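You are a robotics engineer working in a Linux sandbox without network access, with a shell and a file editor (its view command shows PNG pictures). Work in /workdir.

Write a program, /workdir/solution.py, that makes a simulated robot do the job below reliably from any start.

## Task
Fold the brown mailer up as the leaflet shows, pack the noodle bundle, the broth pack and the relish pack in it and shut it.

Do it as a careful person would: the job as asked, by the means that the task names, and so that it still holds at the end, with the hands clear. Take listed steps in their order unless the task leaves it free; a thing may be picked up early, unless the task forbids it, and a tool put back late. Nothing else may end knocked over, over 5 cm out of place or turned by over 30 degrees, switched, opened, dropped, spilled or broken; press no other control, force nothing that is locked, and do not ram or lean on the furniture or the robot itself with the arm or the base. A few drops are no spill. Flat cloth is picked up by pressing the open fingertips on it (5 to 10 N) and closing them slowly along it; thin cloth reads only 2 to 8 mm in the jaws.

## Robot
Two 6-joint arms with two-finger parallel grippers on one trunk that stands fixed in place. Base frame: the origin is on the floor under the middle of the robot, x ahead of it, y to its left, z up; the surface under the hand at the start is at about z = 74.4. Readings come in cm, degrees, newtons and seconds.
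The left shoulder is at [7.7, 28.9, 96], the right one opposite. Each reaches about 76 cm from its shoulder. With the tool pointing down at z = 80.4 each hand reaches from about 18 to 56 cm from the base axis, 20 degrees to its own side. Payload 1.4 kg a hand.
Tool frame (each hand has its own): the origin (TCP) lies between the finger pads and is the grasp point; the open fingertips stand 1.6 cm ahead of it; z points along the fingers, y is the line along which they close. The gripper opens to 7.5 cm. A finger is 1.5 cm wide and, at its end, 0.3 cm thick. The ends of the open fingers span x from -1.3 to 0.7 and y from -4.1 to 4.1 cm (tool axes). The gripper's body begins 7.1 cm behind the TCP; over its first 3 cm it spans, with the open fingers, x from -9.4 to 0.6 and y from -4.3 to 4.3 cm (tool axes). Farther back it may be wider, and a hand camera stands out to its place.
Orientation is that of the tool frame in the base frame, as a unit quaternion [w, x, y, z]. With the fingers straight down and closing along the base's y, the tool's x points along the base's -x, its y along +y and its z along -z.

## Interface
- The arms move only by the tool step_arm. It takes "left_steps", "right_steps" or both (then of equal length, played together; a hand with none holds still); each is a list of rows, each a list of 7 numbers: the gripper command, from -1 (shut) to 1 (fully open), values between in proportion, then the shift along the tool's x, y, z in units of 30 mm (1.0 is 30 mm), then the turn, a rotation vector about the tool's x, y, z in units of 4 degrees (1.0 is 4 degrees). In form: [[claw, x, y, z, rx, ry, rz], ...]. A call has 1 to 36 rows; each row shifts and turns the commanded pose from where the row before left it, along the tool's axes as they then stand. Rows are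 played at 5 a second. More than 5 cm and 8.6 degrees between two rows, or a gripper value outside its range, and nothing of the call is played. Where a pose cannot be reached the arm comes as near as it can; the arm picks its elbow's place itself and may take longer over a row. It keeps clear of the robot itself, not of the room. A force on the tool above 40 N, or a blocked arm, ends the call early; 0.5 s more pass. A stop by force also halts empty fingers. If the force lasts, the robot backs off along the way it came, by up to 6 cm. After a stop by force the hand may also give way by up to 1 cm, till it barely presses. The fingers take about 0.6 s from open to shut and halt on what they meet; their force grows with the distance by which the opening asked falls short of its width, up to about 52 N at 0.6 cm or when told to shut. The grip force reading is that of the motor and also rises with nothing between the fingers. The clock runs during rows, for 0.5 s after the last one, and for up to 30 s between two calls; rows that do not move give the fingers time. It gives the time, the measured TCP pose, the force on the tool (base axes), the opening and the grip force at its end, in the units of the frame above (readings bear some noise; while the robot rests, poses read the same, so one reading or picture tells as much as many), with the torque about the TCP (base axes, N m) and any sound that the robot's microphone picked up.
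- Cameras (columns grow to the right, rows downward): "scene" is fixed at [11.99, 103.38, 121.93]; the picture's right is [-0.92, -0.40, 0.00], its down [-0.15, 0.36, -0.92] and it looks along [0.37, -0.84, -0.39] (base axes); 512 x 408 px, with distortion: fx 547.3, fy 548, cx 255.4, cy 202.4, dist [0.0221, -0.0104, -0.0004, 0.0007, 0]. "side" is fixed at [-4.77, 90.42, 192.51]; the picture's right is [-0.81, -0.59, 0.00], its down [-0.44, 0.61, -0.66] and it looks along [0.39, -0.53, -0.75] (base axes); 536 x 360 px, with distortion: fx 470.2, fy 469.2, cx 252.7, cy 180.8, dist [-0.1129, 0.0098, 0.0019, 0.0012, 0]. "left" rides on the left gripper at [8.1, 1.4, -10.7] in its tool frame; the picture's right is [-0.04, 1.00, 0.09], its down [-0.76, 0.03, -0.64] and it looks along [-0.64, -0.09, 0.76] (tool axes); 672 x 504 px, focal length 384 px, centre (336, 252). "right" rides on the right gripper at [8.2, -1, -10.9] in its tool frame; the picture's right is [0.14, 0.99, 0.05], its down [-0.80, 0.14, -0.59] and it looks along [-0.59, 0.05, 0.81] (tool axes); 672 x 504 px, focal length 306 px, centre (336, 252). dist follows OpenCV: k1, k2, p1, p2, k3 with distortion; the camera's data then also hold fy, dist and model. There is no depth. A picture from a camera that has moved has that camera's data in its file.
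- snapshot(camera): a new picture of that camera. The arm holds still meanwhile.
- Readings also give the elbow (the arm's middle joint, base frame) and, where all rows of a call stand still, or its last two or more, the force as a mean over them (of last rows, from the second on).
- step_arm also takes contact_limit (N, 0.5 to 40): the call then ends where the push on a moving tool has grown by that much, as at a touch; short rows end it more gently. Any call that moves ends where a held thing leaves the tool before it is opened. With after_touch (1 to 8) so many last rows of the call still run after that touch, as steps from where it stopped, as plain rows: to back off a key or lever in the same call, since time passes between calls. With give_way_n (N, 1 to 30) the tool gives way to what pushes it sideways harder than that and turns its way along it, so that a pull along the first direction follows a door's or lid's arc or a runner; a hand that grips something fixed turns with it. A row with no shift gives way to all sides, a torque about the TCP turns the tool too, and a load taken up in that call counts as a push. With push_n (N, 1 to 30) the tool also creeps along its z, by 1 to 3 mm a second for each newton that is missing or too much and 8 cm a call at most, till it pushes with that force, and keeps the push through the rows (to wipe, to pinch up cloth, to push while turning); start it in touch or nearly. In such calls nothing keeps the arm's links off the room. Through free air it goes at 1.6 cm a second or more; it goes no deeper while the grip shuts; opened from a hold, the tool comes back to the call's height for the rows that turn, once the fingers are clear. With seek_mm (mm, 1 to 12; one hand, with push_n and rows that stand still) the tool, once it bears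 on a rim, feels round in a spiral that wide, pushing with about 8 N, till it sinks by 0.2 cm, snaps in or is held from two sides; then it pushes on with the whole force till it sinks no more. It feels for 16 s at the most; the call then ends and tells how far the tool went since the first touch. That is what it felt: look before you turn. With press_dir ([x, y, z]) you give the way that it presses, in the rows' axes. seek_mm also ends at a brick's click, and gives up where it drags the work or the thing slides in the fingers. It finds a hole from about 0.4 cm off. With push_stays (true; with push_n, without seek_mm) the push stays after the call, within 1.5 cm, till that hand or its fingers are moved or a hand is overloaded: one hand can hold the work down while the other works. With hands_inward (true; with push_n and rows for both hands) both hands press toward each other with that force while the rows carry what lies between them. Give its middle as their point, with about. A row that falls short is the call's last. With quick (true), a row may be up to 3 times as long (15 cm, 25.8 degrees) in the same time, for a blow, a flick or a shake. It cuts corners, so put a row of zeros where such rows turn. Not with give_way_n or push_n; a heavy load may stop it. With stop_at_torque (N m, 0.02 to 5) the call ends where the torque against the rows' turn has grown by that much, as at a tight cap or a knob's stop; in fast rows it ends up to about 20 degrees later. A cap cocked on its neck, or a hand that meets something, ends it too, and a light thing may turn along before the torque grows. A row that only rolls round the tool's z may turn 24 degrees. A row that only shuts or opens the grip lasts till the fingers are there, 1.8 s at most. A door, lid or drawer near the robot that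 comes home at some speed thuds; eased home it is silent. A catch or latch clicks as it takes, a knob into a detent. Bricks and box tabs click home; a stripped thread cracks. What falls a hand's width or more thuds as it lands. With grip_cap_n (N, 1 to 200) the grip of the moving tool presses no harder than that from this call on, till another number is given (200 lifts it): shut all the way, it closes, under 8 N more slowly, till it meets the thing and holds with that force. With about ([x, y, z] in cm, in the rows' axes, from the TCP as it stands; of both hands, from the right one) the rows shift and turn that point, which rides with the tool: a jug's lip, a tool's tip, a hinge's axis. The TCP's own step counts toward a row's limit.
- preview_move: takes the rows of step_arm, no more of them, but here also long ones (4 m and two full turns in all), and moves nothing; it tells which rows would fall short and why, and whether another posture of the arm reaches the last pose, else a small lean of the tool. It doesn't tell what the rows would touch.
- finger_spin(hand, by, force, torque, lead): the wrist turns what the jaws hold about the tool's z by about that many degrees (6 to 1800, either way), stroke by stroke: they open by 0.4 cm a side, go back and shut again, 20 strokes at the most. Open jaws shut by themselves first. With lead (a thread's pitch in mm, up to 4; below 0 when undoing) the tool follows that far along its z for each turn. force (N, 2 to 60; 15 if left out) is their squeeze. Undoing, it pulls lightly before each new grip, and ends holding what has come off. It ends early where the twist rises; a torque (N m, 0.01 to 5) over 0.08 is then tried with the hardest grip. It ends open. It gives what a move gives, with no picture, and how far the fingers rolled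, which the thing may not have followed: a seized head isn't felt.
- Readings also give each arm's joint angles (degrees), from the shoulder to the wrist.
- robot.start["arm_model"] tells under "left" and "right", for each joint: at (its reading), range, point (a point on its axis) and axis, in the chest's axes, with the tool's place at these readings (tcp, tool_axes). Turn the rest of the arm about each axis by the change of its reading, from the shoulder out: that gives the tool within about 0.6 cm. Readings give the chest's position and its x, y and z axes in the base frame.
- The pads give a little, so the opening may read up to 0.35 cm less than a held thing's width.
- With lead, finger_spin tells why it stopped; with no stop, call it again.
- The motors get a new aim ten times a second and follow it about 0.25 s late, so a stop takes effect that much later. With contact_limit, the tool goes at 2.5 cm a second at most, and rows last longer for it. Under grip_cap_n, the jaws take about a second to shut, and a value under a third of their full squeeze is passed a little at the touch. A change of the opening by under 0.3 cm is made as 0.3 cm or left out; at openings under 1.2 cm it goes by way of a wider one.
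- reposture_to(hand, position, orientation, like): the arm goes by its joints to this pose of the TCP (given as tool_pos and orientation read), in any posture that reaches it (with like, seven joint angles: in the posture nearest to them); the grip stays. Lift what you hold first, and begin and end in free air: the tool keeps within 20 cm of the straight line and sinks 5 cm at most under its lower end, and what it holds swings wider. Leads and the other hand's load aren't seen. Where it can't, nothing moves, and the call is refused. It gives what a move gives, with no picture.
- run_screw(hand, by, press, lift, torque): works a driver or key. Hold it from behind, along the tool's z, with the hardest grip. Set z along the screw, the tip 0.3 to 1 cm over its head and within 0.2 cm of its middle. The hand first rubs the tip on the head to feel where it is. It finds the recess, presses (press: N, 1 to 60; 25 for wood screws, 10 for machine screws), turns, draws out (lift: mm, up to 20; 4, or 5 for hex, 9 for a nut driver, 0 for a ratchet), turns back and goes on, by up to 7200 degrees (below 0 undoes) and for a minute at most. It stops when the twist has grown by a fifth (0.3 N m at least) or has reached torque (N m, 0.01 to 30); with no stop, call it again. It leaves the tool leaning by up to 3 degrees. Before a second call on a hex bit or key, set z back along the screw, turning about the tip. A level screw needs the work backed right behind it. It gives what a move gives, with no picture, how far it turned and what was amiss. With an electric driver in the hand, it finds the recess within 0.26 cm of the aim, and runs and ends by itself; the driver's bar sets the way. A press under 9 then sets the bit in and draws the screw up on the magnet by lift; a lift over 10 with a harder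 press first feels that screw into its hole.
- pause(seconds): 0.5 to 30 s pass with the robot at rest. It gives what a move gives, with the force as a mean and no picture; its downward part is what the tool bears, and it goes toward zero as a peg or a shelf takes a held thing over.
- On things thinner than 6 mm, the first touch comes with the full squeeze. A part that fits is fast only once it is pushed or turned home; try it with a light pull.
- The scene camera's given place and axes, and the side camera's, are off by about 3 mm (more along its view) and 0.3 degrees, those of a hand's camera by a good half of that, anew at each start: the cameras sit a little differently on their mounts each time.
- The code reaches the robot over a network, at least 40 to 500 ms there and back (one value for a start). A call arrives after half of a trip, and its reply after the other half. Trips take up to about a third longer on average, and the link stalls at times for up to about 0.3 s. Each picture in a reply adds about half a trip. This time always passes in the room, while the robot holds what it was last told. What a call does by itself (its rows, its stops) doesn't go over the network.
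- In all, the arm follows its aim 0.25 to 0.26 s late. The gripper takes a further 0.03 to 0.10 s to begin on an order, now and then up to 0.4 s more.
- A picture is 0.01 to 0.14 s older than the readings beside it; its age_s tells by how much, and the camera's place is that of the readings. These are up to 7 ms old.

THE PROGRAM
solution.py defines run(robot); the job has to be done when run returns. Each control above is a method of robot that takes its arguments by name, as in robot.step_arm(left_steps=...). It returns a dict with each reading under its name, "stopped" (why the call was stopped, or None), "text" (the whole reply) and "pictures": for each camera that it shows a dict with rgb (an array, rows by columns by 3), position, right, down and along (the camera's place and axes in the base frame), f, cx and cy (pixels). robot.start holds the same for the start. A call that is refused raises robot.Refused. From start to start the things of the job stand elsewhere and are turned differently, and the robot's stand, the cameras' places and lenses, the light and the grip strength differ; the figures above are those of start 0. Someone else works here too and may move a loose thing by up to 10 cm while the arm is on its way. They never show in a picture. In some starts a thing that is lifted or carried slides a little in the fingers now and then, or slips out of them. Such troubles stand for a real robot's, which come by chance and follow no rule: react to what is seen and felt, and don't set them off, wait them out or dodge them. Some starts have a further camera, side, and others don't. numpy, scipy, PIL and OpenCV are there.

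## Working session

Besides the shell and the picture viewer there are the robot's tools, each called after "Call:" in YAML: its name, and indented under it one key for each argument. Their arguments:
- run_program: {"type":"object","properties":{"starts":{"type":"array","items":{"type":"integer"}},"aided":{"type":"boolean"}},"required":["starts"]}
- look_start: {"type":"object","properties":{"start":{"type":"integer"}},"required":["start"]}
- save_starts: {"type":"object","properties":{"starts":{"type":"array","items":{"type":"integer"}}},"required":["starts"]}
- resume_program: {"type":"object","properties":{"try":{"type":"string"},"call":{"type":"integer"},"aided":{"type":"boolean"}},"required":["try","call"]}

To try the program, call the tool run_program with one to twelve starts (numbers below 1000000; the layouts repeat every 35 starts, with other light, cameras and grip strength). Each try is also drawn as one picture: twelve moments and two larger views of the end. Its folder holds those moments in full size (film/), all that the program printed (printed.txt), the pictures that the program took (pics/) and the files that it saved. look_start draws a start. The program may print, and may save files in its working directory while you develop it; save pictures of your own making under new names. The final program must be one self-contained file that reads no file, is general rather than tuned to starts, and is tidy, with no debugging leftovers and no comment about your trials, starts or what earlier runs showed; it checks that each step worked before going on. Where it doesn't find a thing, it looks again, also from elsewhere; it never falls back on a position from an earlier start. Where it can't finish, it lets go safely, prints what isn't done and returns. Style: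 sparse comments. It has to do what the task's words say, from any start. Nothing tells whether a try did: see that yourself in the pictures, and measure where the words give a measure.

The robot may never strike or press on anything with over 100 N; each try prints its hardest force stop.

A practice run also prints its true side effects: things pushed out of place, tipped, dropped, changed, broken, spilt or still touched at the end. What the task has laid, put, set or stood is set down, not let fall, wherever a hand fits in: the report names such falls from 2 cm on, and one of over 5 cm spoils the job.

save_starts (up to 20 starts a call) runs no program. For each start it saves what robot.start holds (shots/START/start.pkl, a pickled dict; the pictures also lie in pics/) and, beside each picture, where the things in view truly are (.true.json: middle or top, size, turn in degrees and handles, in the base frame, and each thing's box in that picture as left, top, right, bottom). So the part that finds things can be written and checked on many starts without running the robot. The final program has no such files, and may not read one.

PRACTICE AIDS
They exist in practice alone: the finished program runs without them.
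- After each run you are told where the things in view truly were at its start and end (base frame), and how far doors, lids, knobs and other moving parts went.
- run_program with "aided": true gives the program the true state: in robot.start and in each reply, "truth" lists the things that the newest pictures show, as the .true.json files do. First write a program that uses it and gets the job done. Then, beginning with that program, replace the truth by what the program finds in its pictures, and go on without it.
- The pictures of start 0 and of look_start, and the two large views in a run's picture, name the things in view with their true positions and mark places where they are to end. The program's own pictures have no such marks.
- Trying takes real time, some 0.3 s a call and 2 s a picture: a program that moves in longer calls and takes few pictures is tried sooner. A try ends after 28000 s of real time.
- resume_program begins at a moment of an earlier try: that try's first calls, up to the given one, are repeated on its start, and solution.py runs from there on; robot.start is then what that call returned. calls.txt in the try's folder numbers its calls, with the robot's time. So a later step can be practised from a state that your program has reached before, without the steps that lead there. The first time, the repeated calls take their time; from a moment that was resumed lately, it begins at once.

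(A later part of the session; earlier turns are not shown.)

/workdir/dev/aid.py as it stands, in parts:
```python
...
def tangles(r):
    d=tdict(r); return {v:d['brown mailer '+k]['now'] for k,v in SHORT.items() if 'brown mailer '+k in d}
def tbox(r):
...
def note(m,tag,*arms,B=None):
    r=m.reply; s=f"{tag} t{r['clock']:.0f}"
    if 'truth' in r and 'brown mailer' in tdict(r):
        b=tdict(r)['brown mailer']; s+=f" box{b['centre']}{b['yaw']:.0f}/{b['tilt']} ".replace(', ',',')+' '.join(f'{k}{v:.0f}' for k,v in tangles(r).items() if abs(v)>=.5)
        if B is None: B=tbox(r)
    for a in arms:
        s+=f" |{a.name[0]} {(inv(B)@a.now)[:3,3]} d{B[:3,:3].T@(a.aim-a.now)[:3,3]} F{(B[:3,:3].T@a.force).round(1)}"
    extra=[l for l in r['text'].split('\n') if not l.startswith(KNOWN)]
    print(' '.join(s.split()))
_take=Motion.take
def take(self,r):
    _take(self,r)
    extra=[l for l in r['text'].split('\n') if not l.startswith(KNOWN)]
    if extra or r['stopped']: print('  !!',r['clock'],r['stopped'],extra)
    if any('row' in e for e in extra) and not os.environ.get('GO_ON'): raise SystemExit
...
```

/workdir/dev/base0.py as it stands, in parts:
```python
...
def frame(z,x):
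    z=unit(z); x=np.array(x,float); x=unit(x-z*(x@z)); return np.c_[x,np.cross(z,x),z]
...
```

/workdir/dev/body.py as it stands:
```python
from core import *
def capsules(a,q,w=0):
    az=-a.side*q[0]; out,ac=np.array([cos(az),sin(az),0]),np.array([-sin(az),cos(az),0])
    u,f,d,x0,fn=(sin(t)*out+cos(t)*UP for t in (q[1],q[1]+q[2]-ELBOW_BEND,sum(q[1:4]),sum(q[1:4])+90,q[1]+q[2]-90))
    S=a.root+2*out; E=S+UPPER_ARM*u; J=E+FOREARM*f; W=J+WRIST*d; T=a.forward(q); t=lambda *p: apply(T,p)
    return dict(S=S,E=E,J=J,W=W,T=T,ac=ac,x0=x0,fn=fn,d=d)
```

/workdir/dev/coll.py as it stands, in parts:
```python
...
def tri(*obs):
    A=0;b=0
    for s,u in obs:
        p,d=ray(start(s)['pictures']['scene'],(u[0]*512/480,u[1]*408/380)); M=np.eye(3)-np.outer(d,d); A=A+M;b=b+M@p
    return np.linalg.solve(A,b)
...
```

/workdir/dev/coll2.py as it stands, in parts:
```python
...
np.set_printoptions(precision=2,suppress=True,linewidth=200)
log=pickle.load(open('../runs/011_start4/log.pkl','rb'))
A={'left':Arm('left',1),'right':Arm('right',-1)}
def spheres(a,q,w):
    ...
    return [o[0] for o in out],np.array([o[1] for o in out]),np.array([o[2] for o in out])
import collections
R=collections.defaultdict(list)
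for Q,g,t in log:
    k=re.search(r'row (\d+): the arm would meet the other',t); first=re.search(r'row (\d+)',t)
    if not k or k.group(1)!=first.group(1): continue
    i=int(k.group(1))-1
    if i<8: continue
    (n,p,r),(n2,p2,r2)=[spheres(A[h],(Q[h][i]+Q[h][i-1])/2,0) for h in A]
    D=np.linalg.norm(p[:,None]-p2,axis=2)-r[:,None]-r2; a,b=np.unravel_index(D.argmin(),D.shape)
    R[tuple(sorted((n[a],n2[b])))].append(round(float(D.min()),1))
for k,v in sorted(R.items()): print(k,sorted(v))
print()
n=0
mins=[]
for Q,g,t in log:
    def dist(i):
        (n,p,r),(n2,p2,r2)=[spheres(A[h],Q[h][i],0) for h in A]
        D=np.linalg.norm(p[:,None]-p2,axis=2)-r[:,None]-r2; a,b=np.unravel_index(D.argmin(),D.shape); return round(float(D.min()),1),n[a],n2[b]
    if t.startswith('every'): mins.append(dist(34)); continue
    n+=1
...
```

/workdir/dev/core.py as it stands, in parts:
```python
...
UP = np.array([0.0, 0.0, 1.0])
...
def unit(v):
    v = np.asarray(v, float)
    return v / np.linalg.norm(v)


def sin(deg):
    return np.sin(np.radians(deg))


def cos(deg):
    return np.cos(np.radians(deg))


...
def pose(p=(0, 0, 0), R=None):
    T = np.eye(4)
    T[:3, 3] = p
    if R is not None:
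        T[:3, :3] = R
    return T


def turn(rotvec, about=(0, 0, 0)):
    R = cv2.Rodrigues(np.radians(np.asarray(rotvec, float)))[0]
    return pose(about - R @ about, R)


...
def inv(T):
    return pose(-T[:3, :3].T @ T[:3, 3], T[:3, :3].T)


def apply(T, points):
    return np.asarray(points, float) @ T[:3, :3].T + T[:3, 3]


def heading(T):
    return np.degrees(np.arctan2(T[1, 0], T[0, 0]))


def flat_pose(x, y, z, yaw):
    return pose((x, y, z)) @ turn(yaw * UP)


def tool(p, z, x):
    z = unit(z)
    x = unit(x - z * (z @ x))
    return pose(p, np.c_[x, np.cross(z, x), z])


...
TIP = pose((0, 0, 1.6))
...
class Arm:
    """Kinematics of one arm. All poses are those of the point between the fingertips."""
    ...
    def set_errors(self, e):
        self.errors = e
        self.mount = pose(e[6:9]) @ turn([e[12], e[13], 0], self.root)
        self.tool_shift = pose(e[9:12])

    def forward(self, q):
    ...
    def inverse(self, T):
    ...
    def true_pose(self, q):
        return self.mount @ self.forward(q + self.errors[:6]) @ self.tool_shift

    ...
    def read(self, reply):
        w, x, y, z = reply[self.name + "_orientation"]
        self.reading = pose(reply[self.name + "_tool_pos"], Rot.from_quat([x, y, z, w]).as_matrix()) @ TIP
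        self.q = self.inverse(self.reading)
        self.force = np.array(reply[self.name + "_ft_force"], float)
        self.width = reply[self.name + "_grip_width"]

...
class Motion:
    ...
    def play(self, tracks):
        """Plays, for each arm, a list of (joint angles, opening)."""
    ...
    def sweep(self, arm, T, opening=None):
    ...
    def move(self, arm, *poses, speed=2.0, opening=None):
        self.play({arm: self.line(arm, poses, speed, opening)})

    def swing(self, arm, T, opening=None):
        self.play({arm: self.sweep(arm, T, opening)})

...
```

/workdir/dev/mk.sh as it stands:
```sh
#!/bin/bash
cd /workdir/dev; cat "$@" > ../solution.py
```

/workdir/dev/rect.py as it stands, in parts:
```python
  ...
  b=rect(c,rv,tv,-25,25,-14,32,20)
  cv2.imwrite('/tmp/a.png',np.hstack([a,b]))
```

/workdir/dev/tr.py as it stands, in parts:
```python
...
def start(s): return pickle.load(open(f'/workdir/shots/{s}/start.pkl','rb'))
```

Call:
run_program:
  starts: [0]
  aided: true

```text
start 0: the program ran to its end; ended at 213 s after 251 calls; force stops 0; side effects: none; picture: runs/012_start0/film.png
truly, at the start (base frame, cm): brown mailer middle [43.9, 5.0, 74.6], turned -100.0 degrees; noodle bundle middle [34.5, -29.9, 75.2], turned 96.0 degrees; brown mailer inside top [44.3, 4.9, 74.7], turned -100.0 degrees; broth pack middle [27.3, 27.5, 75.2], turned 77.0 degrees; relish pack middle [64.7, -17.4, 75.3], turned 162.0 degrees; brown mailer front wall middle [35.0, 6.5, 74.6], turned to 0.0 degrees (shut 90.0, open 0.0); brown mailer right inner wall middle [40.6, -15.2, 74.6], turned to 0.0 degrees (shut 90.0, open 0.0); brown mailer left front ear middle [37.2, 18.9, 74.6], turned to -0.0 degrees (shut 90.0, open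 0.0); brown mailer right wall top middle [41.1, -11.8, 74.6], turned to 0.0 degrees (shut 90.0, open 0.0); brown mailer right outer wall middle [41.7, -8.3, 74.6], turned to -0.0 degrees (shut 90.0, open 0.0); brown mailer right front ear middle [33.1, -6.0, 74.6], turned to -0.0 degrees (shut 90.0, open 0.0); brown mailer left outer wall middle [46.2, 18.3, 74.6], turned to -0.0 degrees (shut 90.0, open 0.0); brown mailer left wall top middle [46.8, 21.7, 74.6], turned to 0.0 degrees (shut 90.0, open 0.0); brown mailer right back ear middle [50.6, -9.0, 74.6], turned to 0.0 degrees (shut 90.0, open 0.0); brown mailer left inner wall middle [47.3, 25.1, 74.6], turned to 0.0 degrees (shut 90.0, open 0.0); brown mailer back wall middle [52.9, 3.5, 74.6], turned to -0.0 degrees (shut 90.0, open 0.0)
truly, at the end (base frame, cm): brown mailer middle [44.0, 5.0, 74.6], turned -99.0 degrees; noodle bundle middle [34.5, -29.9, 75.2], turned 96.0 degrees; brown mailer inside top [44.4, 4.9, 74.7], turned -99.0 degrees; broth pack middle [27.3, 27.5, 75.2], turned 77.0 degrees; relish pack middle [64.7, -17.4, 75.3], turned 162.0 degrees; brown mailer front wall middle [35.1, 6.5, 74.6], turned to -0.0 degrees (shut 90.0, open 0.0); brown mailer right outer wall middle [41.7, -8.3, 74.6], turned to 0.0 degrees (shut 90.0, open 0.0); brown mailer left front ear middle [37.2, 18.9, 74.6], turned to 0.0 degrees (shut 90.0, open 0.0); brown mailer right back ear middle [50.7, -8.9, 74.6], turned to 0.0 degrees (shut 90.0, open 0.0); brown mailer back wall middle [52.9, 3.5, 74.6], turned to -0.0 degrees (shut 90.0, open 0.0); brown mailer right wall top middle [41.2, -11.8, 74.6], turned to -0.0 degrees (shut 90.0, open 0.0); brown mailer left outer wall middle [46.2, 18.3, 74.6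], turned to 0.0 degrees (shut 90.0, open 0.0); brown mailer right inner wall middle [40.6, -15.1, 74.6], turned to -0.0 degrees (shut 90.0, open 0.0); brown mailer right front ear middle [33.1, -6.0, 74.6], turned to 0.0 degrees (shut 90.0, open 0.0); brown mailer left wall top middle [46.8, 21.8, 74.6], turned to -0.0 degrees (shut 90.0, open 0.0); brown mailer right lid wing middle [59.8, -9.3, 74.6], turned to 0.0 degrees (shut 90.0, open 0.0)
truly, parts that move: brown mailer front wall turns from 90 (shut) to 0 (open) degrees: 0 at the start, 0 to 0 on the way, -0 at the end; brown mailer right inner wall turns from 90 (shut) to 0 (open) degrees: 0 at the start, 0 to 0 on the way, -0 at the end; brown mailer left front ear turns from 90 (shut) to 0 (open) degrees: -0 at the start, -0 to -0 on the way, 0 at the end; brown mailer right wall top turns from 90 (shut) to 0 (open) degrees: 0 at the start, 0 to 0 on the way, -0 at the end; brown mailer right outer wall turns from 90 (shut) to 0 (open) degrees: -0 at the start, -0 to -0 on the way, 0 at the end; brown mailer right front ear turns from 90 (shut) to 0 (open) degrees: -0 at the start, -0 to -0 on the way, 0 at the end; brown mailer left outer wall turns from 90 (shut) to 0 (open) degrees: -0 at the start, -0 to -0 on the way, 0 at the end; brown mailer left wall top turns from 90 (shut) to 0 (open) degrees: 0 at the start, 0 to 0 on the way, -0 at the end
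hold-2 t118 box[43.9,5.0,74.6]-100/0 |r [7.03 3.69 0.1 ] d[-0.03 -0.19 -2.1 ] F[ 1.6 -2.3 6. ]
hold-3 t119 box[43.9,5.0,74.6]-100/0 |r [7.03 3.68 0.03] d[-0.03 -0.18 -3.03] F[ 3.2 -2.6 10. ]
sc t125 box[43.9,5.0,74.6]-100/0 |l [ -5.92 -13.95 0.63] d[-0.06 -0.06 -0.13] F[-0.7 -0.8 1.7]
sc t126 box[43.9,5.0,74.6]-100/0 |l [ -5.94 -13.96 0.12] d[-0. -0.07 -0.42] F[-0.1 -3.6 6.3]
sc t128 box[43.9,5.0,74.6]-100/0 |l [ -6.11 -13.84 0.04] d[ 0.16 1.32 -0.34] F[ 0.7 -10.3 14.2]
sc t129 box[43.9,5.0,74.6]-100/0 |l [ -6.21 -13.77 -0.01] d[ 0.26 2.24 -0.29] F[ 2.5 -13.7 20. ]
sc t130 box[43.9,5.0,74.6]-100/0 |l [ -6.26 -13.72 -0.03] d[ 0.3 3.2 -0.27] F[ 2.6 -17.8 25.3]
sc t131 box[43.9,5.0,74.6]-100/0 |l [ -6.26 -13.68 0.07] d[0.3 3.16 0.43] F[ 4.3 -11.9 15.2]
sc t132 box[43.9,5.0,74.6]-100/0 |l [ -6.07 -11.32 1.11] d[0.11 0.8 0.39] F[ 0.8 1.9 -1.5]
sc t134 box[43.9,5.0,74.6]-100/0 |l [ -5.87 -10.27 2.21] d[-0.09 0.25 0.29] F[0.5 0.3 0.3]
rel t136 box[43.9,5.0,74.6]-100/0 |l [ -6.1 -13.95 2.51] d[ 0.15 -0.07 -0.01] F[-0.5 -0.4 -1.4]
under t139 box[43.9,5.0,74.6]-100/0 |l [ -6.25 -13.64 -0.01] d[ 0.29 3.11 -0.19] F[ 2.9 -17.1 23.4]
to45 t142 box[43.9,5.0,74.6]-100/0 |l [-5.81 -9.23 2.65] d[-0.15 0.27 0.39] F[ 0.4 -1. 0. ]
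back5 t145 box[43.9,5.0,74.6]-100/0
to70 t148 box[43.9,5.0,74.6]-100/0 |l [-5.99 -7.44 4.05] d[ 0.02 0.05 -0.01] F[ 0. -0.7 0.7]
back5 t152 box[44.0,5.0,74.6]-100/0
to90 t156 box[44.0,5.0,74.6]-100/0 |l [-5.98 -6.04 4.42] d[ 0.02 0.02 -0.12] F[-1.4 -2. 0.8]
back20 t160 box[44.0,5.0,74.6]-100/0
to110 t165 box[44.0,5.0,74.6]-100/0 |l [-5.99 -4.54 4.18] d[ 0.03 -0.01 -0.14] F[-0.3 -2.1 0.7]
back40 t168 box[44.0,5.0,74.6]-100/0
to130 t173 box[44.0,5.0,74.6]-99/0 |l [-6.07 -3.41 3.42] d[ 0.09 0.17 -0.12] F[ 0.4 -0. -0.2]
back60 t177 box[44.0,5.0,74.6]-99/0
to150 t181 box[44.0,5.0,74.6]-99/0 |l [-6.07 -2.46 2.26] d[ 0.09 0.19 -0.11] F[-0.7 -0.9 0.8]
back80 t185 box[44.0,5.0,74.6]-99/0
5s t191 box[44.0,5.0,74.6]-99/0
20s t212 box[44.0,5.0,74.6]-99/0
up t213 box[44.0,5.0,74.6]-99/0 |r [7.23 3.46 3.59] d[-0.22 -0.06 0.41] F[0.1 0. 0.4]
```

```bash
cd /workdir/dev; python3 - <<'E'
s=open('coll2.py').read(); s=s[:s.index('import collections')].replace('011_start4','012_start0')
s+='''import collections
R=collections.defaultdict(list); ok=[]
for kind,q,qr,t in log:
    k=re.search(r'row (\\d+): the arm would meet (\\w+ \\w+)',t)
    def dist(q):
        n,p,r=spheres(A['left'],q,0)
        if kind=='body':
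            D=np.linalg.norm(np.maximum(0,np.c_[p[:,0]-14,np.abs(p[:,2]-86.8)-2.5]),axis=1)-r; return ('body',n[D.argmin()]),round(float(D.min()),1)
        n2,p2,r2=spheres(A['right'],qr,0)
        D=np.linalg.norm(p[:,None]-p2,axis=2)-r[:,None]-r2; a,b=np.unravel_index(D.argmin(),D.shape); return tuple(sorted((n[a],n2[b]))),round(float(D.min()),1)
    if not k:
        if t.startswith('every'): ok.append(dist(q[-1])[::-1])
        continue
    i=int(k.group(1))-1
    if i<5 or (kind=='body')!=('robot' in k.group(2)): continue
    n,d=dist((q[i]+q[i-1])/2); R[n].append(d)
for k,v in sorted(R.items()): print(k,sorted(v))
print(sorted(ok)[:8])
'''
open('coll2.py','w').write(s)
E
python3 coll2.py
cat >> core.py <<'E'

    def settle(self, arm, T, tolerance=0.12, tries=3):
        """Shifts the command till the tip rests at T in spite of the joints' friction."""
        for _ in range(tries):
            miss = (T - arm.now)[:3, 3]
            if np.abs(miss).max() < tolerance:
                break
            self.move(arm, pose(0.8 * miss.clip(-1, 1)) @ arm.aim)
E
cat > e2.py <<'E'
def run(robot):
    m=Motion(robot); L,R=m.arms; C=pickle.load(open('/workdir/dev/cal.pkl','rb'))
    for a in m.arms: a.set_errors(C[0,a.name])
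    B=tbox(robot.start)
    park=lambda a: tool([32,30*a.side,90],[0,0,-1],[-1,0,0])
    m.play({a:m.sweep(a,park(a),0) for a in m.arms})
    hold=lambda z: B@tool([7,2.5,z],[-.25,0,-1],[1,-.2,0])
    m.swing(R,hold(4),0); m.move(R,hold(-3),speed=1)
    for lean,w in ((60,4),(45,4)):
        f=lambda x,z: B@tool([x,0,z],[sin(lean),0,-cos(lean)],[0,-1,0])@pose([0,-w/2-.3,0])
        m.swing(L,f(-25,5),w); m.move(L,f(-24.3,.7)); m.settle(L,f(-24.3,.7))
        for x,z in ((-24.3,-.3),(-23.5,-.3),(-23,-.3),(-22.3,-.3),(-22.3,.7),(-22.3,1.7)): m.move(L,f(x,z),speed=.5); note(m,f'sp{lean}',L)
        m.move(L,f(-26,2)); note(m,'rel'); m.move(L,f(-26,9))
    f=lambda y,z: B@tool([-6,y,z],[.1,.0,-1],[-1,0,0])
    m.swing(L,f(-14,6),0); m.move(L,f(-13,.7)); m.settle(L,f(-13,.7))
    for y,z in ((-13,-.1),(-12,-.1),(-11,-.1),(-10,0),(-10,.7),(-10,1.5),(-9.5,2.5),(-8.5,3.5)): m.move(L,f(y,z),speed=.5); note(m,'sc',L)
    m.move(L,f(-14,3.5),speed=.5); note(m,'rel',L)
    f=lambda y,z: B@tool([-6,y,z],[.1,.5,-1],[-1,0,0])
    m.move(L,f(-14,.4),f(-10.5,.6),speed=.5); note(m,'under',L)
    if tangles(m.reply)['F']<10: return
    arc=lambda a,r=4.3: f(-5.9-r*cos(a),r*sin(a))
    a0=10
    for a in (45,70,90,110,130,150):
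        m.move(L,*[arc(t) for t in np.arange(a0,a+1,5)],speed=1); note(m,f'to{a}',L)
        a0=max(10,a-80)
        m.move(L,*[arc(t) for t in np.arange(a,a0-1,-5)],speed=1); note(m,f'back{a0}')
    m.take(robot.pause(seconds=20)); note(m,'20s')
    m.move(R,hold(4)); note(m,'up',R)
E
./mk.sh core.py aid.py e2.py
```

```text
('J', 'W') [3.3]
('J', 'cam') [-0.1]
('W', 'W') [5.8]
('W', 'cam') [-2.1, 0.7, 1.4, 1.8, 2.6, 2.7, 2.8, 3.1, 3.5]
('W', 'rail') [-1.2, -0.5, 1.0, 3.0, 3.1, 3.4, 3.7, 3.8, 4.6]
('W', 'slide') [-0.3, 2.0, 2.7]
('barrel', 'cam') [-3.9, -3.5, -3.0, -2.7, -2.3, -2.3, -2.0, -2.0, -1.7, -1.6, -1.6, -1.5, 1.3]
('barrel', 'fin') [-1.0]
('barrel', 'rail') [-3.7, -3.2, -3.1, -3.1, -2.3, -2.2, -1.9, -1.6, -1.4, -1.1]
('barrel', 'slide') [-3.3, -2.9, -2.2]
('body', 'cam') [-2.0, -2.0, -2.0, -2.0, -2.0, -1.9, -1.7, -0.5, 0.0, 0.1, 0.9, 1.0, 1.5, 1.9, 2.0]
('body', 'fin') [1.9, 2.2]
('body', 'rail') [-1.4, -1.4, -1.4, -1.4, -1.4, -1.4, 0.1, 0.3, 0.4, 0.5, 0.6, 1.1, 1.2, 1.7, 2.0, 2.1, 2.2, 2.4, 2.5, 2.6, 2.7]
('body', 'slide') [-1.2, 1.8]
('cam', 'fin') [-2.1]
('cam', 'rail') [-2.0, -1.6, -0.7, -0.6]
('cam', 'slide') [-0.2]
('cam', 'stalk') [-1.0]
('fin', 'rail') [-1.4, -1.3, -1.2, -1.2, -1.0, -1.0, -0.8, -0.6, -0.6, -0.2, 0.9, 1.0, 1.0, 1.2, 2.6]
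('rail', 'rail') [-2.5, -2.4, -2.2, -2.1, -1.8, -1.8, -1.7, -1.6, -0.6, -0.5, -0.3, -0.2, -0.0, 0.0, 0.3, 0.4, 1.7, 2.2, 2.5]
('rail', 'slide') [-2.4, -2.0, -1.9, -1.8, -1.8, -1.7, -1.1, -1.0, -1.0, 0.7, 0.7, 2.7]
('rail', 'stalk') [-1.1]
('slide', 'slide') [-1.5, -0.7]
[(-3.4, ('barrel', 'rail')), (-3.1, ('barrel', 'cam')), (-3.1, ('barrel', 'cam')), (-3.1, ('barrel', 'cam')), (-2.7, ('barrel', 'cam')), (-2.5, ('cam', 'slide')), (-2.2, ('barrel', 'cam')), (-2.1, ('barrel', 'cam'))]
```

Call:
run_program:
  starts: [0]
  aided: true

```text
start 0: the program crashed; ended at 7 s after 3 calls; force stops 0; side effects: kit box is still touched; picture: runs/013_start0/film.png
truly, at the start (base frame, cm): brown mailer middle [43.9, 5.0, 74.6], turned -100.0 degrees; noodle bundle middle [34.5, -29.9, 75.2], turned 96.0 degrees; brown mailer inside top [44.3, 4.9, 74.7], turned -100.0 degrees; broth pack middle [27.3, 27.5, 75.2], turned 77.0 degrees; relish pack middle [64.7, -17.4, 75.3], turned 162.0 degrees; brown mailer front wall middle [35.0, 6.5, 74.6], turned to 0.0 degrees (shut 90.0, open 0.0); brown mailer right inner wall middle [40.6, -15.2, 74.6], turned to 0.0 degrees (shut 90.0, open 0.0); brown mailer left front ear middle [37.2, 18.9, 74.6], turned to -0.0 degrees (shut 90.0, open 0.0); brown mailer right wall top middle [41.1, -11.8, 74.6], turned to 0.0 degrees (shut 90.0, open 0.0); brown mailer right outer wall middle [41.7, -8.3, 74.6], turned to -0.0 degrees (shut 90.0, open 0.0); brown mailer right front ear middle [33.1, -6.0, 74.6], turned to -0.0 degrees (shut 90.0, open 0.0); brown mailer left outer wall middle [46.2, 18.3, 74.6], turned to -0.0 degrees (shut 90.0, open 0.0); brown mailer left wall top middle [46.8, 21.7, 74.6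], turned to 0.0 degrees (shut 90.0, open 0.0); brown mailer right back ear middle [50.6, -9.0, 74.6], turned to 0.0 degrees (shut 90.0, open 0.0); brown mailer left inner wall middle [47.3, 25.1, 74.6], turned to 0.0 degrees (shut 90.0, open 0.0); brown mailer back wall middle [52.9, 3.5, 74.6], turned to -0.0 degrees (shut 90.0, open 0.0)
truly, at the end (base frame, cm): brown mailer middle [43.9, 5.0, 74.6], turned -100.0 degrees; noodle bundle middle [34.5, -29.9, 75.2], turned 96.0 degrees; brown mailer inside top [44.3, 4.9, 74.7], turned -100.0 degrees; broth pack middle [27.3, 27.5, 75.2], turned 77.0 degrees; relish pack middle [64.7, -17.4, 75.3], turned 162.0 degrees; brown mailer right outer wall middle [41.7, -8.3, 74.6], turned to 0.0 degrees (shut 90.0, open 0.0); brown mailer right back ear middle [50.6, -8.9, 74.6], turned to 0.0 degrees (shut 90.0, open 0.0); brown mailer right wall top middle [41.1, -11.8, 74.6], turned to -0.0 degrees (shut 90.0, open 0.0); brown mailer back wall middle [52.9, 3.5, 74.6], turned to -0.0 degrees (shut 90.0, open 0.0); brown mailer right front ear middle [33.1, -6.0, 74.6], turned to 0.0 degrees (shut 90.0, open 0.0); brown mailer right inner wall middle [40.6, -15.2, 74.6], turned to -0.0 degrees (shut 90.0, open 0.0); brown mailer front wall middle [35.0, 6.5, 74.6], turned to 0.0 degrees (shut 90.0, open 0.0); brown mailer right lid wing middle [59.8, -9.4, 74.6], turned to 0.0 degrees (shut 90.0, open 0.0); brown mailer lid middle [61.6, 2.0, 74.6], turned to 0.0 degrees (shut 90.0, open 0.0); brown mailer left front ear middle [37.2, 18.9, 74.6], turned to 0.0 degrees (shut 90.0, open 0.0); brown mailer left outer wall middle [46.2, 18.3, 74.6], turned to 0.0 degrees (shut 90.0, open 0.0)
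truly, parts that move: brown mailer front wall turns from 90 (shut) to 0 (open) degrees: 0 at the start, 0 to 0 on the way, 0 at the end; brown mailer right inner wall turns from 90 (shut) to 0 (open) degrees: 0 at the start, 0 to 0 on the way, -0 at the end; brown mailer left front ear turns from 90 (shut) to 0 (open) degrees: -0 at the start, -0 to -0 on the way, 0 at the end; brown mailer right wall top turns from 90 (shut) to 0 (open) degrees: 0 at the start, 0 to 0 on the way, -0 at the end; brown mailer right outer wall turns from 90 (shut) to 0 (open) degrees: -0 at the start, -0 to -0 on the way, 0 at the end; brown mailer right front ear turns from 90 (shut) to 0 (open) degrees: -0 at the start, -0 to -0 on the way, 0 at the end; brown mailer left outer wall turns from 90 (shut) to 0 (open) degrees: -0 at the start, -0 to -0 on the way, 0 at the end; brown mailer left wall top turns from 90 (shut) to 0 (open) degrees: 0 at the start, 0 to 0 on the way, 0 at the end
Traceback (most recent call last):
  File "solution.py", line 266, in run
    m.swing(L,f(-25,5),w); m.move(L,f(-24.3,.7)); m.settle(L,f(-24.3,.7))
    ~~~~~~~^^^^^^^^^^^^^^
  File "solution.py", line 209, in swing
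    self.play({arm: self.sweep(arm, T, opening)})
                    ~~~~~~~~~~^^^^^^^^^^^^^^^^^
  File "solution.py", line 199, in sweep
    raise Failed(f"the {arm.name} hand cannot reach {T[:3, 3].round(1)} {arm.joints_for(T).round()}")
<run_path>.Failed: the left hand cannot reach [47.8 28.5 81.4] [-16.  90.  12. 111.  37. -38.]
```

```bash
cd /workdir/dev
for g in egl osmesa; do MUJOCO_GL=$g timeout 20 python3 -c "
import mujoco
m=mujoco.MjModel.from_xml_string('<mujoco><worldbody><geom size=\"1\"/></worldbody></mujoco>'); r=mujoco.Renderer(m); print('$g ok')" 2>&1 | tail -1; done
python3 - <<'E'
from core import *
np.set_printoptions(precision=1,suppress=True)
B=flat_pose(43.9,5,74.4,-100)
def Kc(a,T,kp):
    q=a.inverse(T); J=np.array([(a.forward(q+.01*e)-a.forward(q))[:3,3]/100/np.radians(.01) for e in np.eye(6)]).T
    return B[:3,:3].T@np.linalg.inv(J@np.diag(1/np.array(kp))@J.T)@B[:3,:3]/100
for kp in ([80,80,80,10,10,10],[80,80,80,40,10,10],[80,80,80,5,5,5],[80,80,80,20,20,20]):
    print(kp,Kc(Arm('r',-1),B@tool([7,3.5,0],[-.25,0,-1],[1,-.2,0]),kp)[2],Kc(Arm('l',1),B@tool([-6,-14,0],[.1,.45,-1],[-1,0,0]),kp)[1:].ravel())
print('measured [1.5,-.3,4.3]; [-.9,4.3,-5.8], [?, -8.2,14.5]')
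E
```

```text
AttributeError: 'NoneType' object has no attribute 'eglQueryString'
AttributeError: 'NoneType' object has no attribute 'glGetError'
[80, 80, 80, 10, 10, 10] [ 0.8 -0.7  3.6] [-0.9  6.4 -9.1  0.5 -9.1 17.6]
[80, 80, 80, 40, 10, 10] [ 2.2 -2.1  5. ] [ -0.2   9.3 -11.6  -0.2 -11.6  19.8]
[80, 80, 80, 5, 5, 5] [ 0.5 -0.3  3.3] [-1.   5.2 -8.3  1.2 -8.3 16.4]
[80, 80, 80, 20, 20, 20] [ 1.3 -1.2  4.2] [ -0.8   8.  -10.2  -0.6 -10.2  19.3]
measured [1.5,-.3,4.3]; [-.9,4.3,-5.8], [?, -8.2,14.5]
```

```bash
cd /workdir/dev; cat > boxm.py <<'E'


# ---------------------------------------------------------------- the mailer
# Its frame lies on the counter under the middle of the base: x to the right, y towards the lid.

CARD = 0.3
HALF_X, HALF_Y, HEIGHT = 10.33, 5.9, 6.3
EAR_X, WING_X, LID_Y, TUCK_Y = 10.0, 9.22, 12.23, 23.75
TOP_X, INNER_X, EDGE_X = 16.63, 17.31, 23.45


def mirrored(half):
    return half + [(-x, y) for x, y in half[::-1]]


def cut_panels():
    """name: (parent, point on the crease, axis of the crease, outline on the flat blank)"""
    panels = {
        "base": (None, None, None, mirrored([(HALF_X, -HALF_Y), (HALF_X, HALF_Y)])),
        "front": ("base", (0, -HALF_Y), (-1, 0), mirrored([(EAR_X, -12.2), (EAR_X, -HALF_Y)])),
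        "back": ("base", (0, HALF_Y), (1, 0), mirrored([(EAR_X, HALF_Y), (EAR_X, LID_Y)])),
        "lid": ("back", (0, LID_Y), (1, 0), mirrored([(WING_X, LID_Y), (WING_X, TUCK_Y)])),
        "tuck": ("lid", (0, TUCK_Y), (1, 0), mirrored([(8.77, TUCK_Y), (8.75, 27.6), (8.1, 28.8), (6.95, 29.4)])),
    }
    ear = [(EAR_X, 6.2), (15.2, 6.2), (15.5, 6.5), (15.5, 10.42), (13.0, 11.83), (EAR_X, 12.02)]
    wing = [(WING_X, 12.6), (10.13, 12.67), (11.44, 13.3), (12.98, 14.8), (14.6, 17.28), (14.6, 21.15), (WING_X, 23.08)]
    sides = {
        "front ear": ("front", EAR_X, [(x, -y) for x, y in ear[::-1]]),
        "back ear": ("back", EAR_X, ear),
        "wing": ("lid", WING_X, wing),
        "outer": ("base", HALF_X, [(HALF_X, -6.06), (TOP_X, -6.06), (TOP_X, 6.06), (HALF_X, 6.06)]),
        "top": ("outer", TOP_X, [(TOP_X, -5.67), (INNER_X, -5.64), (INNER_X, 5.64), (TOP_X, 5.67)]),
        "inner": ("top", INNER_X, [(INNER_X, -5.64), (EDGE_X, -5.35), (EDGE_X, 5.35), (INNER_X, 5.64)]),
    }
    for side, s in (("left ", -1), ("right ", 1)):
        for name, (parent, x, outline) in sides.items():
            parent = side + parent if parent in sides else parent
            panels[side + name] = (parent, (s * x, 0), (0, -s), [(s * u, v) for u, v in outline[::s]])
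    return panels


PANELS = cut_panels()


def panel_frames(B, folds):
    frames = {"base": B}
    for name, (parent, point, axis, _) in PANELS.items():
        if parent:
            frames[name] = frames[parent] @ turn(folds.get(name, 0) * np.r_[axis, 0], np.r_[point, CARD / 2])
    return frames
E
cat > sim.py <<'E'
"""Offline stand-in built from measured geometry."""
import mujoco, pickle, sys, copy, time
exec(open('/workdir/dev/core.py').read()); exec(open('/workdir/dev/boxm.py').read())
from scipy.spatial import ConvexHull
from body import capsules
TN={'front':'front wall','back':'back wall','lid':'lid','tuck':'tuck flap'}
for s_ in ('left ','right '): TN.update({s_+'front ear':s_+'front ear',s_+'back ear':s_+'back ear',s_+'wing':s_+'lid wing',s_+'outer':s_+'outer wall',s_+'top':s_+'wall top',s_+'inner':s_+'inner wall'})
PAR=dict(mu=1.0,mut=.5,muc=.4,k=.5,yld=25,dens=.5,fr=.01,tipt=.3)
exec(open('/workdir/dev/crease.py').read())
def v(x): return ' '.join('%.6g'%a for a in np.ravel(x))
def spheres(a,q,w):
    c=capsules(a,q); T=c['T']; t=lambda *p: apply(T,p); out=[]
    def cap(n,p,q,r,k=4): out.extend((n,x,r) for x in np.linspace(p,q,k))
    cap('fore',c['E']+6*c['fn'],c['J'],5,10); cap('J',c['J']-2*c['ac'],c['J']+2*c['ac'],6,3); cap('W',c['W']-2*c['x0'],c['W']+2*c['x0'],6.3,3)
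    cap('barrel',c['W'],t(-4.4,0,-10),4)
    for y in (-3.3,3.3): cap('rail',t(-8.4,y,-7.7),t(-.4,y,-7.7),2.7,3)
    for s in (-1,1):
        cap('fin',t(0,s*w/2,-.4),t(-.3,s*(w/2+.9),-6),.6,3); cap('slide',t(-8.4,s*(w/2+1),-6.3),t(-.4,s*(w/2+1),-6.3),1.2,3)
    cap('cam',t(4,0,-12.6),t(9,0,-13.3),1.6,2)
    return [o[0] for o in out],np.array([o[1] for o in out]),np.array([o[2] for o in out])
class Sim:
    class Refused(Exception): pass
    def __init__(self,box=(43.9,5,74.4,-100),items=None,errors=None,folds=None,**par):
        P=self.P={**PAR,**par}; self.A={'left':Arm('left',1),'right':Arm('right',-1)}; meshes=[]; self.zt=box[2]
        def mesh(pts,attr):
            meshes.append(f'<mesh name="m{len(meshes)}" vertex="{v(np.array(pts)/100)}"/>'); return f'<geom type="mesh" mesh="m{len(meshes)-1}" {attr}/>'
        def cub(x,y,z): return [(a,b,c) for a in x for b in y for c in z]
        def cyl(p,q,r):
            T=tool(p,q-p,np.array([.31,.52,.77])); return apply(T,[(r*cos(a),r*sin(a),z) for a in range(0,360,45) for z in (0,np.linalg.norm(q-p))])
        q0=self.q0=np.array([10,16,92,72,90,10.]); xml='';act='';eq=''
        for h,a in self.A.items():
            if errors: a.set_errors(errors[h])
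            c=capsules(a,q0+a.errors[:6]); M=a.mount; T=a.true_pose(q0); w=lambda p: apply(M,p); d=lambda x: M[:3,:3]@x
            pts=[a.root,c['S'],c['E'],c['J'],c['W'],c['W']]; ax=[-a.side*UP,c['ac'],c['ac'],c['ac'],-a.side*c['x0'],-a.side*c['T'][:3,2]]
            G=f'contype="{2 if a.side>0 else 4}" conaffinity="1" priority="2" friction="{P["mu"]} .002" condim="4" '
            col='rgba=".12 .12 .13 1"'
            geo=[mesh(w(cyl(a.root-[0,0,6],a.root,4)),G+'mass=".3" '+col),mesh(w(cyl(c['S'],c['E'],3)),G+'mass="1" rgba=".8 .8 .8 1"'),mesh(w(cyl(c['E']+6*c['fn'],c['J'],2.6)),G+'mass=".8" rgba=".8 .8 .8 1"'),
                 mesh(w(cyl(c['J']-3.5*c['ac'],c['J']+3.5*c['ac'],3)),G+'mass=".1" '+col)+mesh(w(cyl(c['W']-3.5*c['x0'],c['W']+4.5*c['x0'],3)),G+'mass=".3" '+col),
                 mesh(w(cyl(c['W'],apply(c['T'],[-4.4,0,-14]),2.9)),G+'mass=".3" '+col),
                 mesh(apply(T,cyl(np.array([-4.4,0,-14]),np.array([-4.4,0,-8.7]),2.9)),G+'mass=".35" '+col)+mesh(apply(T,cub((-9.4,.6),(-4.3,4.3),(-9,-7.3))),G+'mass=".1" '+col)
                 +mesh(apply(T,cub((8.4,11),(-1.4,1.4),(-15,-12.4))),G+'mass=".01" name="'+h+'cam" '+col)+mesh(apply(T,cub((-2,8.4),(-.4,.4),(-13.8,-13))),G+'mass=".01" name="'+h+'stalk" '+col)]
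            for i in range(6):
                xml+=f'<body name="{h}{i}" gravcomp="1"><joint name="{h}{i}" pos="{v(w(pts[i])/100)}" axis="{v(d(ax[i]))}" armature="{.03 if i<3 else .004}" frictionloss="{.45 if i<3 else .055}" solimpfriction=".99 .999 .001" solreffriction=".005 1" damping="{5 if i<3 else 1.}"/>{geo[i]}'
                act+=f'<position joint="{h}{i}" kp="{75 if i<3 else 10}"/>'
            for s in (1,-1):
                t=P['tipt']; sec=lambda z,x0,x1,th: cub((x0,x1),(0,s*th),(z,))
                S=[sec(0,-.5,.5,t),sec(-2.2,-2.5,.55,.65),sec(-3.8,-4.4,.6,1.25),sec(-4.8,-6.5,.6,1.65),sec(-5.4,-9.3,.6,1.85),sec(-7.2,-9.3,.6,1.9)]
                xml+=f'<body name="{h}f{s}" gravcomp="1"><joint name="{h}f{s}" type="slide" axis="{v(s*T[:3,1])}" range="0 .0376" armature=".5" damping="60"/>'+''.join(mesh(apply(T,A_+B_),G+'mass=".01" '+col) for A_,B_ in zip(S,S[1:]))+'</body>'
                act+=f'<position joint="{h}f{s}" kp="8000" forcerange="-30 30"/>'
            eq+=f'<joint joint1="{h}f1" joint2="{h}f-1" solref=".004 1"/>'
            xml+='</body>'*6
        self.len={}
        def panel(n):
            par,pt,ax,o=PANELS[n]; o=np.array(o,float); s=f'<body name="{n}">'
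            if par:
                L=self.len[n]=np.ptp((o@np.abs(ax))[np.abs((o-pt)@np.abs(ax)[::-1])<.01])/100
                s+=f'<joint name="{n}" pos="{v(np.r_[pt,.15]/100)}" axis="{v(np.r_[ax,0])}" stiffness="{P["k"]*L}" damping="{.01*L}" frictionloss="{P["fr"]*L}" armature="1e-5" range="{v(np.radians(RANGE(n)))}"/>'
            else: s=f'<body name="base" pos="{v(np.array(box[:3])/100)}" euler="0 0 {np.radians(box[3])}"><freejoint name="base"/>'
            mass=ConvexHull(o).volume*1e-4*P['dens']; o=TRIM(n,o)
            s+=mesh([(x,y,z) for x,y in o for z in (0,.3)],f'name="{n}" mass="{mass}" friction="{P["muc"]}" rgba=".86 .67 .49 1"')
            return s+''.join(panel(c) for c in PANELS if PANELS[c][0]==n)+'</body>'
        xml+=panel('base'); self.items=items or {}
        for n,(c,sz,yaw) in self.items.items():
            col={'n':'.9 .85 .65','b':'.1 .3 .7','r':'.8 .12 .1'}[n[0]]
            xml+=f'<body name="{n}" pos="{v(np.r_[c[:2],box[2]+sz[2]/2]/100)}" euler="0 0 {np.radians(yaw)}"><freejoint name="{n}"/>'+mesh(cub(*[(-x/2,x/2) for x in sz]),f'mass=".05" friction=".5" rgba="{col} 1"')+'</body>'
        xml+=f'<geom name="table" type="plane" size="2 2 1" pos="0 0 {box[2]/100}" friction="{P["mut"]}" priority="1"/>'+mesh(cub((-8,14),(-45,45),(84.3,89.3)),'name="platform" rgba=".1 .1 .1 1"')
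        self.m=m=mujoco.MjModel.from_xml_string(f'<mujoco><compiler angle="radian"/><option timestep=".002" integrator="implicitfast" cone="elliptic" impratio="10"/><default><geom solref=".005 1" solimp=".97 .995 .001"/></default><asset>{"".join(meshes)}</asset><worldbody>{xml}</worldbody><actuator>{act}</actuator><equality>{eq}</equality></mujoco>')
        self.d=mujoco.MjData(m); self.H=[n for n in PANELS if n!='base']; self.hq=np.array([m.joint(n).qposadr[0] for n in self.H]); self.hd=np.array([m.joint(n).dofadr[0] for n in self.H])
        self.aq={h:[m.joint(f'{h}{i}').qposadr[0] for i in range(6)] for h in self.A}
        self.cmd={h:q0.copy() for h in self.A}; self.g={h:7.5 for h in self.A}; self.gc=dict(self.g); self.cap={h:30 for h in self.A}
        for h in self.A:
            for s in (1,-1): self.d.joint(f'{h}f{s}').qpos[0]=.0375
        self.cr=Crease(self); self.sounds=[]; self.film=[]; self.touch=set(); self.filming=False; self.warned=set(); self.maxF=0; self.quiet=False
        for n,a in (folds or {}).items(): self.cr.preset(n,a)
        self.faces={}
        self.advance(self.cmd,.3); self.start=self.reply(); self.start['pictures']={}
    def advance(self,to,dt):
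        n=max(1,round(dt/.02)); fr=dict(self.cmd); m,d=self.m,self.d
        for i in range(n):
            for k,h in enumerate(self.A):
                d.ctrl[8*k:8*k+6]=np.radians(fr[h]+(to[h]-fr[h])*(i+1)/n-self.q0)
                self.gc[h]+=np.clip((self.g[h] or -.6)-self.gc[h],-.25,.25); d.ctrl[8*k+6:8*k+8]=self.gc[h]/200
                m.actuator_forcerange[8*k+6:8*k+8,0]=-self.cap[h]
            mujoco.mj_step(m,d,10); self.cr.update(.02)
        self.cmd=dict(to)
        F={h:np.zeros(3) for h in self.A}; f=np.zeros(6)
        for i,c in enumerate(d.contact):
            t=m.geom_contype[c.geom]
            if t.max()>1:
                mujoco.mj_contactForce(m,d,i,f); k=int(t.argmax()); h='left' if t[k]==2 else 'right'; F[h]+=(c.frame.reshape(3,3).T@f[:3])*(1 if k else -1)
                nm=lambda g: m.geom(g).name or m.body(m.geom_bodyid[g]).name
                part=nm(c.geom[k])[len(h):]; self.touch.add(h[0].upper()+('' if part[0]=='f' else '('+part+')')+':'+nm(c.geom[1-k]))
        self.F=F; self.maxF=max(self.maxF,*[np.linalg.norm(x) for x in F.values()])
    def q(self,h): return self.q0+np.degrees(self.d.qpos[self.aq[h]])
    def T(self,n): b=self.d.body(n); return pose(b.xpos*100,b.xmat.reshape(3,3))
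    def folds(self): return dict(zip(self.H,np.degrees(self.d.qpos[self.hq])))
    def reply(self,extra=(),stopped=None):
        r={'stopped':stopped,'clock':self.d.time,'text':'\n'.join(['clock',*extra,*['sound: '+s for s in self.sounds]]),'pictures':{},'touch':sorted(self.touch)}
        if self.sounds: r['sound']=', '.join(self.sounds)
        self.sounds=[]; self.touch=set()
        for h,a in self.A.items():
            T=a.forward(self.q(h))@inv(TIP); r[h+'_tool_pos']=T[:3,3].round(2).tolist(); r[h+'_orientation']=np.roll(Rot.from_matrix(T[:3,:3]).as_quat(),1).round(3).tolist()
            r[h+'_ft_force']=(self.F[h]+np.random.randn(3)*self.P.get('fn',0)).tolist(); r[h+'_grip_width']=round(200*self.d.joint(h+'f1').qpos[0],2); r[h+'_grasp_force']=0
        B=self.T('base'); tr=[dict(name='brown mailer',centre=apply(B,[0,0,.15]).round(1).tolist(),yaw=heading(B),tilt=round(np.degrees(np.arccos(min(1,B[2,2])))),foot_top_z=[B[2,3],B[2,3]+.3])]
        for n,a in self.folds().items(): tr.append(dict(name='brown mailer '+TN[n],now=a,pivot=list(self.d.joint(n).xanchor*100)))
        for n,(c,sz,yaw) in self.items.items(): T=self.T(n); tr.append(dict(name=n,centre=T[:3,3].round(1).tolist(),size=sz,yaw=heading(T),tilt=round(np.degrees(np.arccos(min(1,T[2,2]))))))
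        r['truth']=tr
        return r
    def step_arm(self,left_steps=None,right_steps=None,grip_cap_n=None):
        S={h:s for h,s in (('left',left_steps),('right',right_steps)) if s}; extra=[]; stopped=None
        if grip_cap_n:
            for h in S: self.cap[h]=min(30,grip_cap_n)
        for i in range(len(next(iter(S.values())))):
            to=dict(self.cmd)
            for h,s in S.items():
                a=self.A[h]; r=np.array(s[i]); assert np.linalg.norm(r[1:4])*3<=5 and np.linalg.norm(r[4:])*4<=8.6 and abs(r[0])<=1,r
                self.g[h]=(r[0]+1)*3.75; to[h]=a.inverse(a.forward(to[h])@inv(TIP)@pose(r[1:4]*3)@turn(r[4:]*4)@TIP)
            (n,p,r),(n2,p2,r2)=sp=[spheres(self.A[h],to[h],self.g[h]) for h in self.A]
            D=np.linalg.norm(p[:,None]-p2,axis=2)-r[:,None]-r2; a,b=np.unravel_index(D.argmin(),D.shape)
            if D.min()<0 and not any('ARMS' in e for e in extra): extra.append(f'ARMS CLOSE {n[a]} {n2[b]} {D.min():.1f} at {i}')
            for (n,p,r),h in zip(sp,self.A):
                D=np.linalg.norm(np.maximum(0,np.c_[p[:,0]-14,np.abs(p[:,1])-45,np.abs(p[:,2]-86.8)-2.5]),axis=1)-r-1.4
                if D.min()<0 and not any('PLAT' in e for e in extra): extra.append(f'PLATFORM {h} {n[D.argmin()]} {D.min():.1f} at {i}')
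            self.advance(to,.2)
            if max(np.linalg.norm(f) for f in self.F.values())>40 and 'FORCE>40' not in extra: extra.append('FORCE>40')
        self.advance(self.cmd,.5)
        return self.reply(extra,stopped)
    def pause(self,seconds): self.advance(self.cmd,min(seconds,3)); return self.reply()
    def snapshot(self,camera): return {'pictures':{camera:None}}
    def render(self,C,f,size=(400,300),ortho=False,flat=False,skip=()):
        m,d=self.m,self.d; W,H=size; img=np.full((H,W,3),135,'u1'); Z=np.zeros((H,W),'f4'); Ci=inv(C); light=unit([-.3,.4,1])
        for g in range(m.ngeom):
            if m.geom_type[g]!=7 or m.geom(g).name in skip: continue
            if g not in self.faces:
                i=m.geom_dataid[g]; V=m.mesh_vert[m.mesh_vertadr[i]:][:m.mesh_vertnum[i]].astype(float)*100; fs=[]
                for e in np.unique(ConvexHull(V).equations.round(3),axis=0):
                    k=np.where(np.abs(V@e[:3]+e[3])<.03)[0]; u=V[k]-V[k].mean(0); fs.append((k[np.argsort(np.arctan2(np.cross(u[0],u)@e[:3],u@u[0]))],e[:3]))
                self.faces[g]=V,fs
            V,fs=self.faces[g]; G=pose(d.geom_xpos[g]*100,d.geom_xmat[g].reshape(3,3)); T=Ci@G; X=apply(T,V)
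            if X[:,2].max()<1: continue
            for k,nn in fs:
                n=T[:3,:3]@nn; Y=X[k]; dd=n@Y[0]
                if dd>=-1e-3: continue
                if Y[:,2].min()<1:
                    Y=np.array([p for a,b in zip(Y,np.roll(Y,-1,0)) for p in ([a] if a[2]>=1 else [])+([a+(b-a)*(1-a[2])/(b[2]-a[2])] if (a[2]<1)!=(b[2]<1) else [])])
                    if len(Y)<3: continue
                U=Y[:,:2]/Y[:,2:]*f+[W/2-.5,H/2-.5]; x0,y0=np.clip(np.floor(U.min(0)),0,size).astype(int); x1,y1=np.clip(np.ceil(U.max(0))+1,0,size).astype(int)
                if x1<=x0 or y1<=y0: continue
                xx,yy=np.arange(x0,x1,dtype='f4')[None],np.arange(y0,y1,dtype='f4')[:,None]; e=np.full((y1-y0,x1-x0),99,'f4')
                for a,b in zip(U,np.roll(U,-1,0)):
                    t=(b-a)/(np.linalg.norm(b-a)+1e-9); e=np.minimum(e,(xx-float(a[0]))*float(t[1])-(yy-float(a[1]))*float(t[0]))
                iz=((xx-W/2+.5)*float(n[0]/f/dd)+(yy-H/2+.5)*float(n[1]/f/dd)+float(n[2]/dd)); mk=(e>0)&(iz>Z[y0:y1,x0:x1]); Z[y0:y1,x0:x1][mk]=iz[mk]
                col=m.geom_rgba[g,:3]*(.68+.32*(G[:3,:3]@nn)@light)*255
                if not flat and col.max()<40: col=col*3
                img[y0:y1,x0:x1][mk]=col
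                if not flat: img[y0:y1,x0:x1][mk&(e<.7)]=col*.5
        return img
    def shot(self,tag,views=None):
        B=self.T('base'); B=flat_pose(*B[:2,3],self.zt,heading(B)); out=[]
        for e in views or self.views:
            c=np.array(e[3:6] if len(e)>3 else [0,3,7],float); e=unit(e[:3]); out.append(self.render(B@tool(c+150*e,-e,np.cross(UP,e)),1000,(330,250),skip=('platform',)))
        im=np.vstack(out); cv2.putText(im,tag,(3,14),0,.5,(255,255,255),1); self.film.append(im)
    views=[(-.5,-1,.7)]
    def save(self,path='/tmp/a.png',cols=6,sel=slice(None)):
        F=self.film[sel]
        if not F: return
        cols=min(cols,len(F)); F=F+[F[0]*0]*(-len(F)%cols); cv2.imwrite(path,np.vstack([np.hstack(F[i:i+cols]) for i in range(0,len(F),cols)])[...,::-1])
def cal(s): C=pickle.load(open('/workdir/dev/cal.pkl','rb')); return {h:C[s,h] for h in ('left','right')}
def go(sim,**kw):
    import runpy,traceback
    try: runpy.run_path('/workdir/solution.py')['run'](sim)
    except Exception: print(''.join(traceback.format_exc().splitlines(True)[-9:]))
    sim.save(**kw)
E
cat > crease.py <<'E'
def RANGE(n): return (-120,175)
def TRIM(n,o):
    o=o.copy()
    if 'inner' in n: o[:,0]=np.clip(o[:,0],-23.3,23.3)
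    return o
class Crease:
    def __init__(s,sim): s.sim=sim; s.rest=np.zeros(16)
    def preset(s,n,a): i=s.sim.H.index(n); s.rest[i]=a; s.sim.d.qpos[s.sim.hq[i]]=np.radians(a); s.update(0)
    def update(s,dt):
        S=s.sim; q=np.degrees(S.d.qpos[S.hq]); y=S.P['yld']; s.rest=np.clip(s.rest,q-y,q+y); S.m.qpos_spring[S.hq]=np.radians(s.rest)
E
python3 - <<'E'
s=open('aid.py').read()
s=s.replace("    print(' '.join(s.split()))","    print(' '.join(s.split()),*sorted(m.__dict__.pop('touched',[])))\n    if 'touch' in r: m.robot.shot(tag)")
s=s.replace("    _take(self,r)\n","    _take(self,r); self.touched=self.__dict__.get('touched',set())|set(r.get('touch',[]))\n")
open('aid.py','w').write(s)
s=open('e2.py').read()
s=s.replace("f=lambda x,z: B@tool([x,0,z],[sin(lean),0,-cos(lean)],[0,-1,0])@pose([0,-w/2-.3,0])","f=lambda x,z: B@tool([-21,x+18,z],[0,sin(lean),-cos(lean)],[-1,0,0])@pose([0,w/2+.3,0])")
s=s.replace("m.move(L,f(-26,9))","m.move(L,f(-26,9)); m.move(L,f(-22,9),f(-22,.3),f(-26,5))")
open('e2.py','w').write(s)
E
./mk.sh core.py aid.py e2.py; time python3 -c "
from sim import *
go(Sim(errors=cal(0)),sel=slice(0,None,3))"
```

```text
  !! 9.699999999999909 None ['PLATFORM left J -1.2 at 15']
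  File "/workdir/solution.py", line 267, in run
    m.swing(L,f(-25,5),w); m.move(L,f(-24.3,.7)); m.settle(L,f(-24.3,.7))
                           ~~~~~~^^^^^^^^^^^^^^^
  File "/workdir/solution.py", line 206, in move
    self.play({arm: self.line(arm, poses, speed, opening)})
                    ~~~~~~~~~^^^^^^^^^^^^^^^^^^^^^^^^^^^^
  File "/workdir/solution.py", line 191, in line
    raise Failed(f"the {arm.name} hand cannot reach {T[:3, 3].round(1)} {arm.joints_for(T).round()}")
<run_path>.Failed: the left hand cannot reach [42.2 26.6 78.5] [ 14.  41. 168. -92.  93. -81.]

real	0m1.491s
user	0m1.452s
sys	0m0.085s
```

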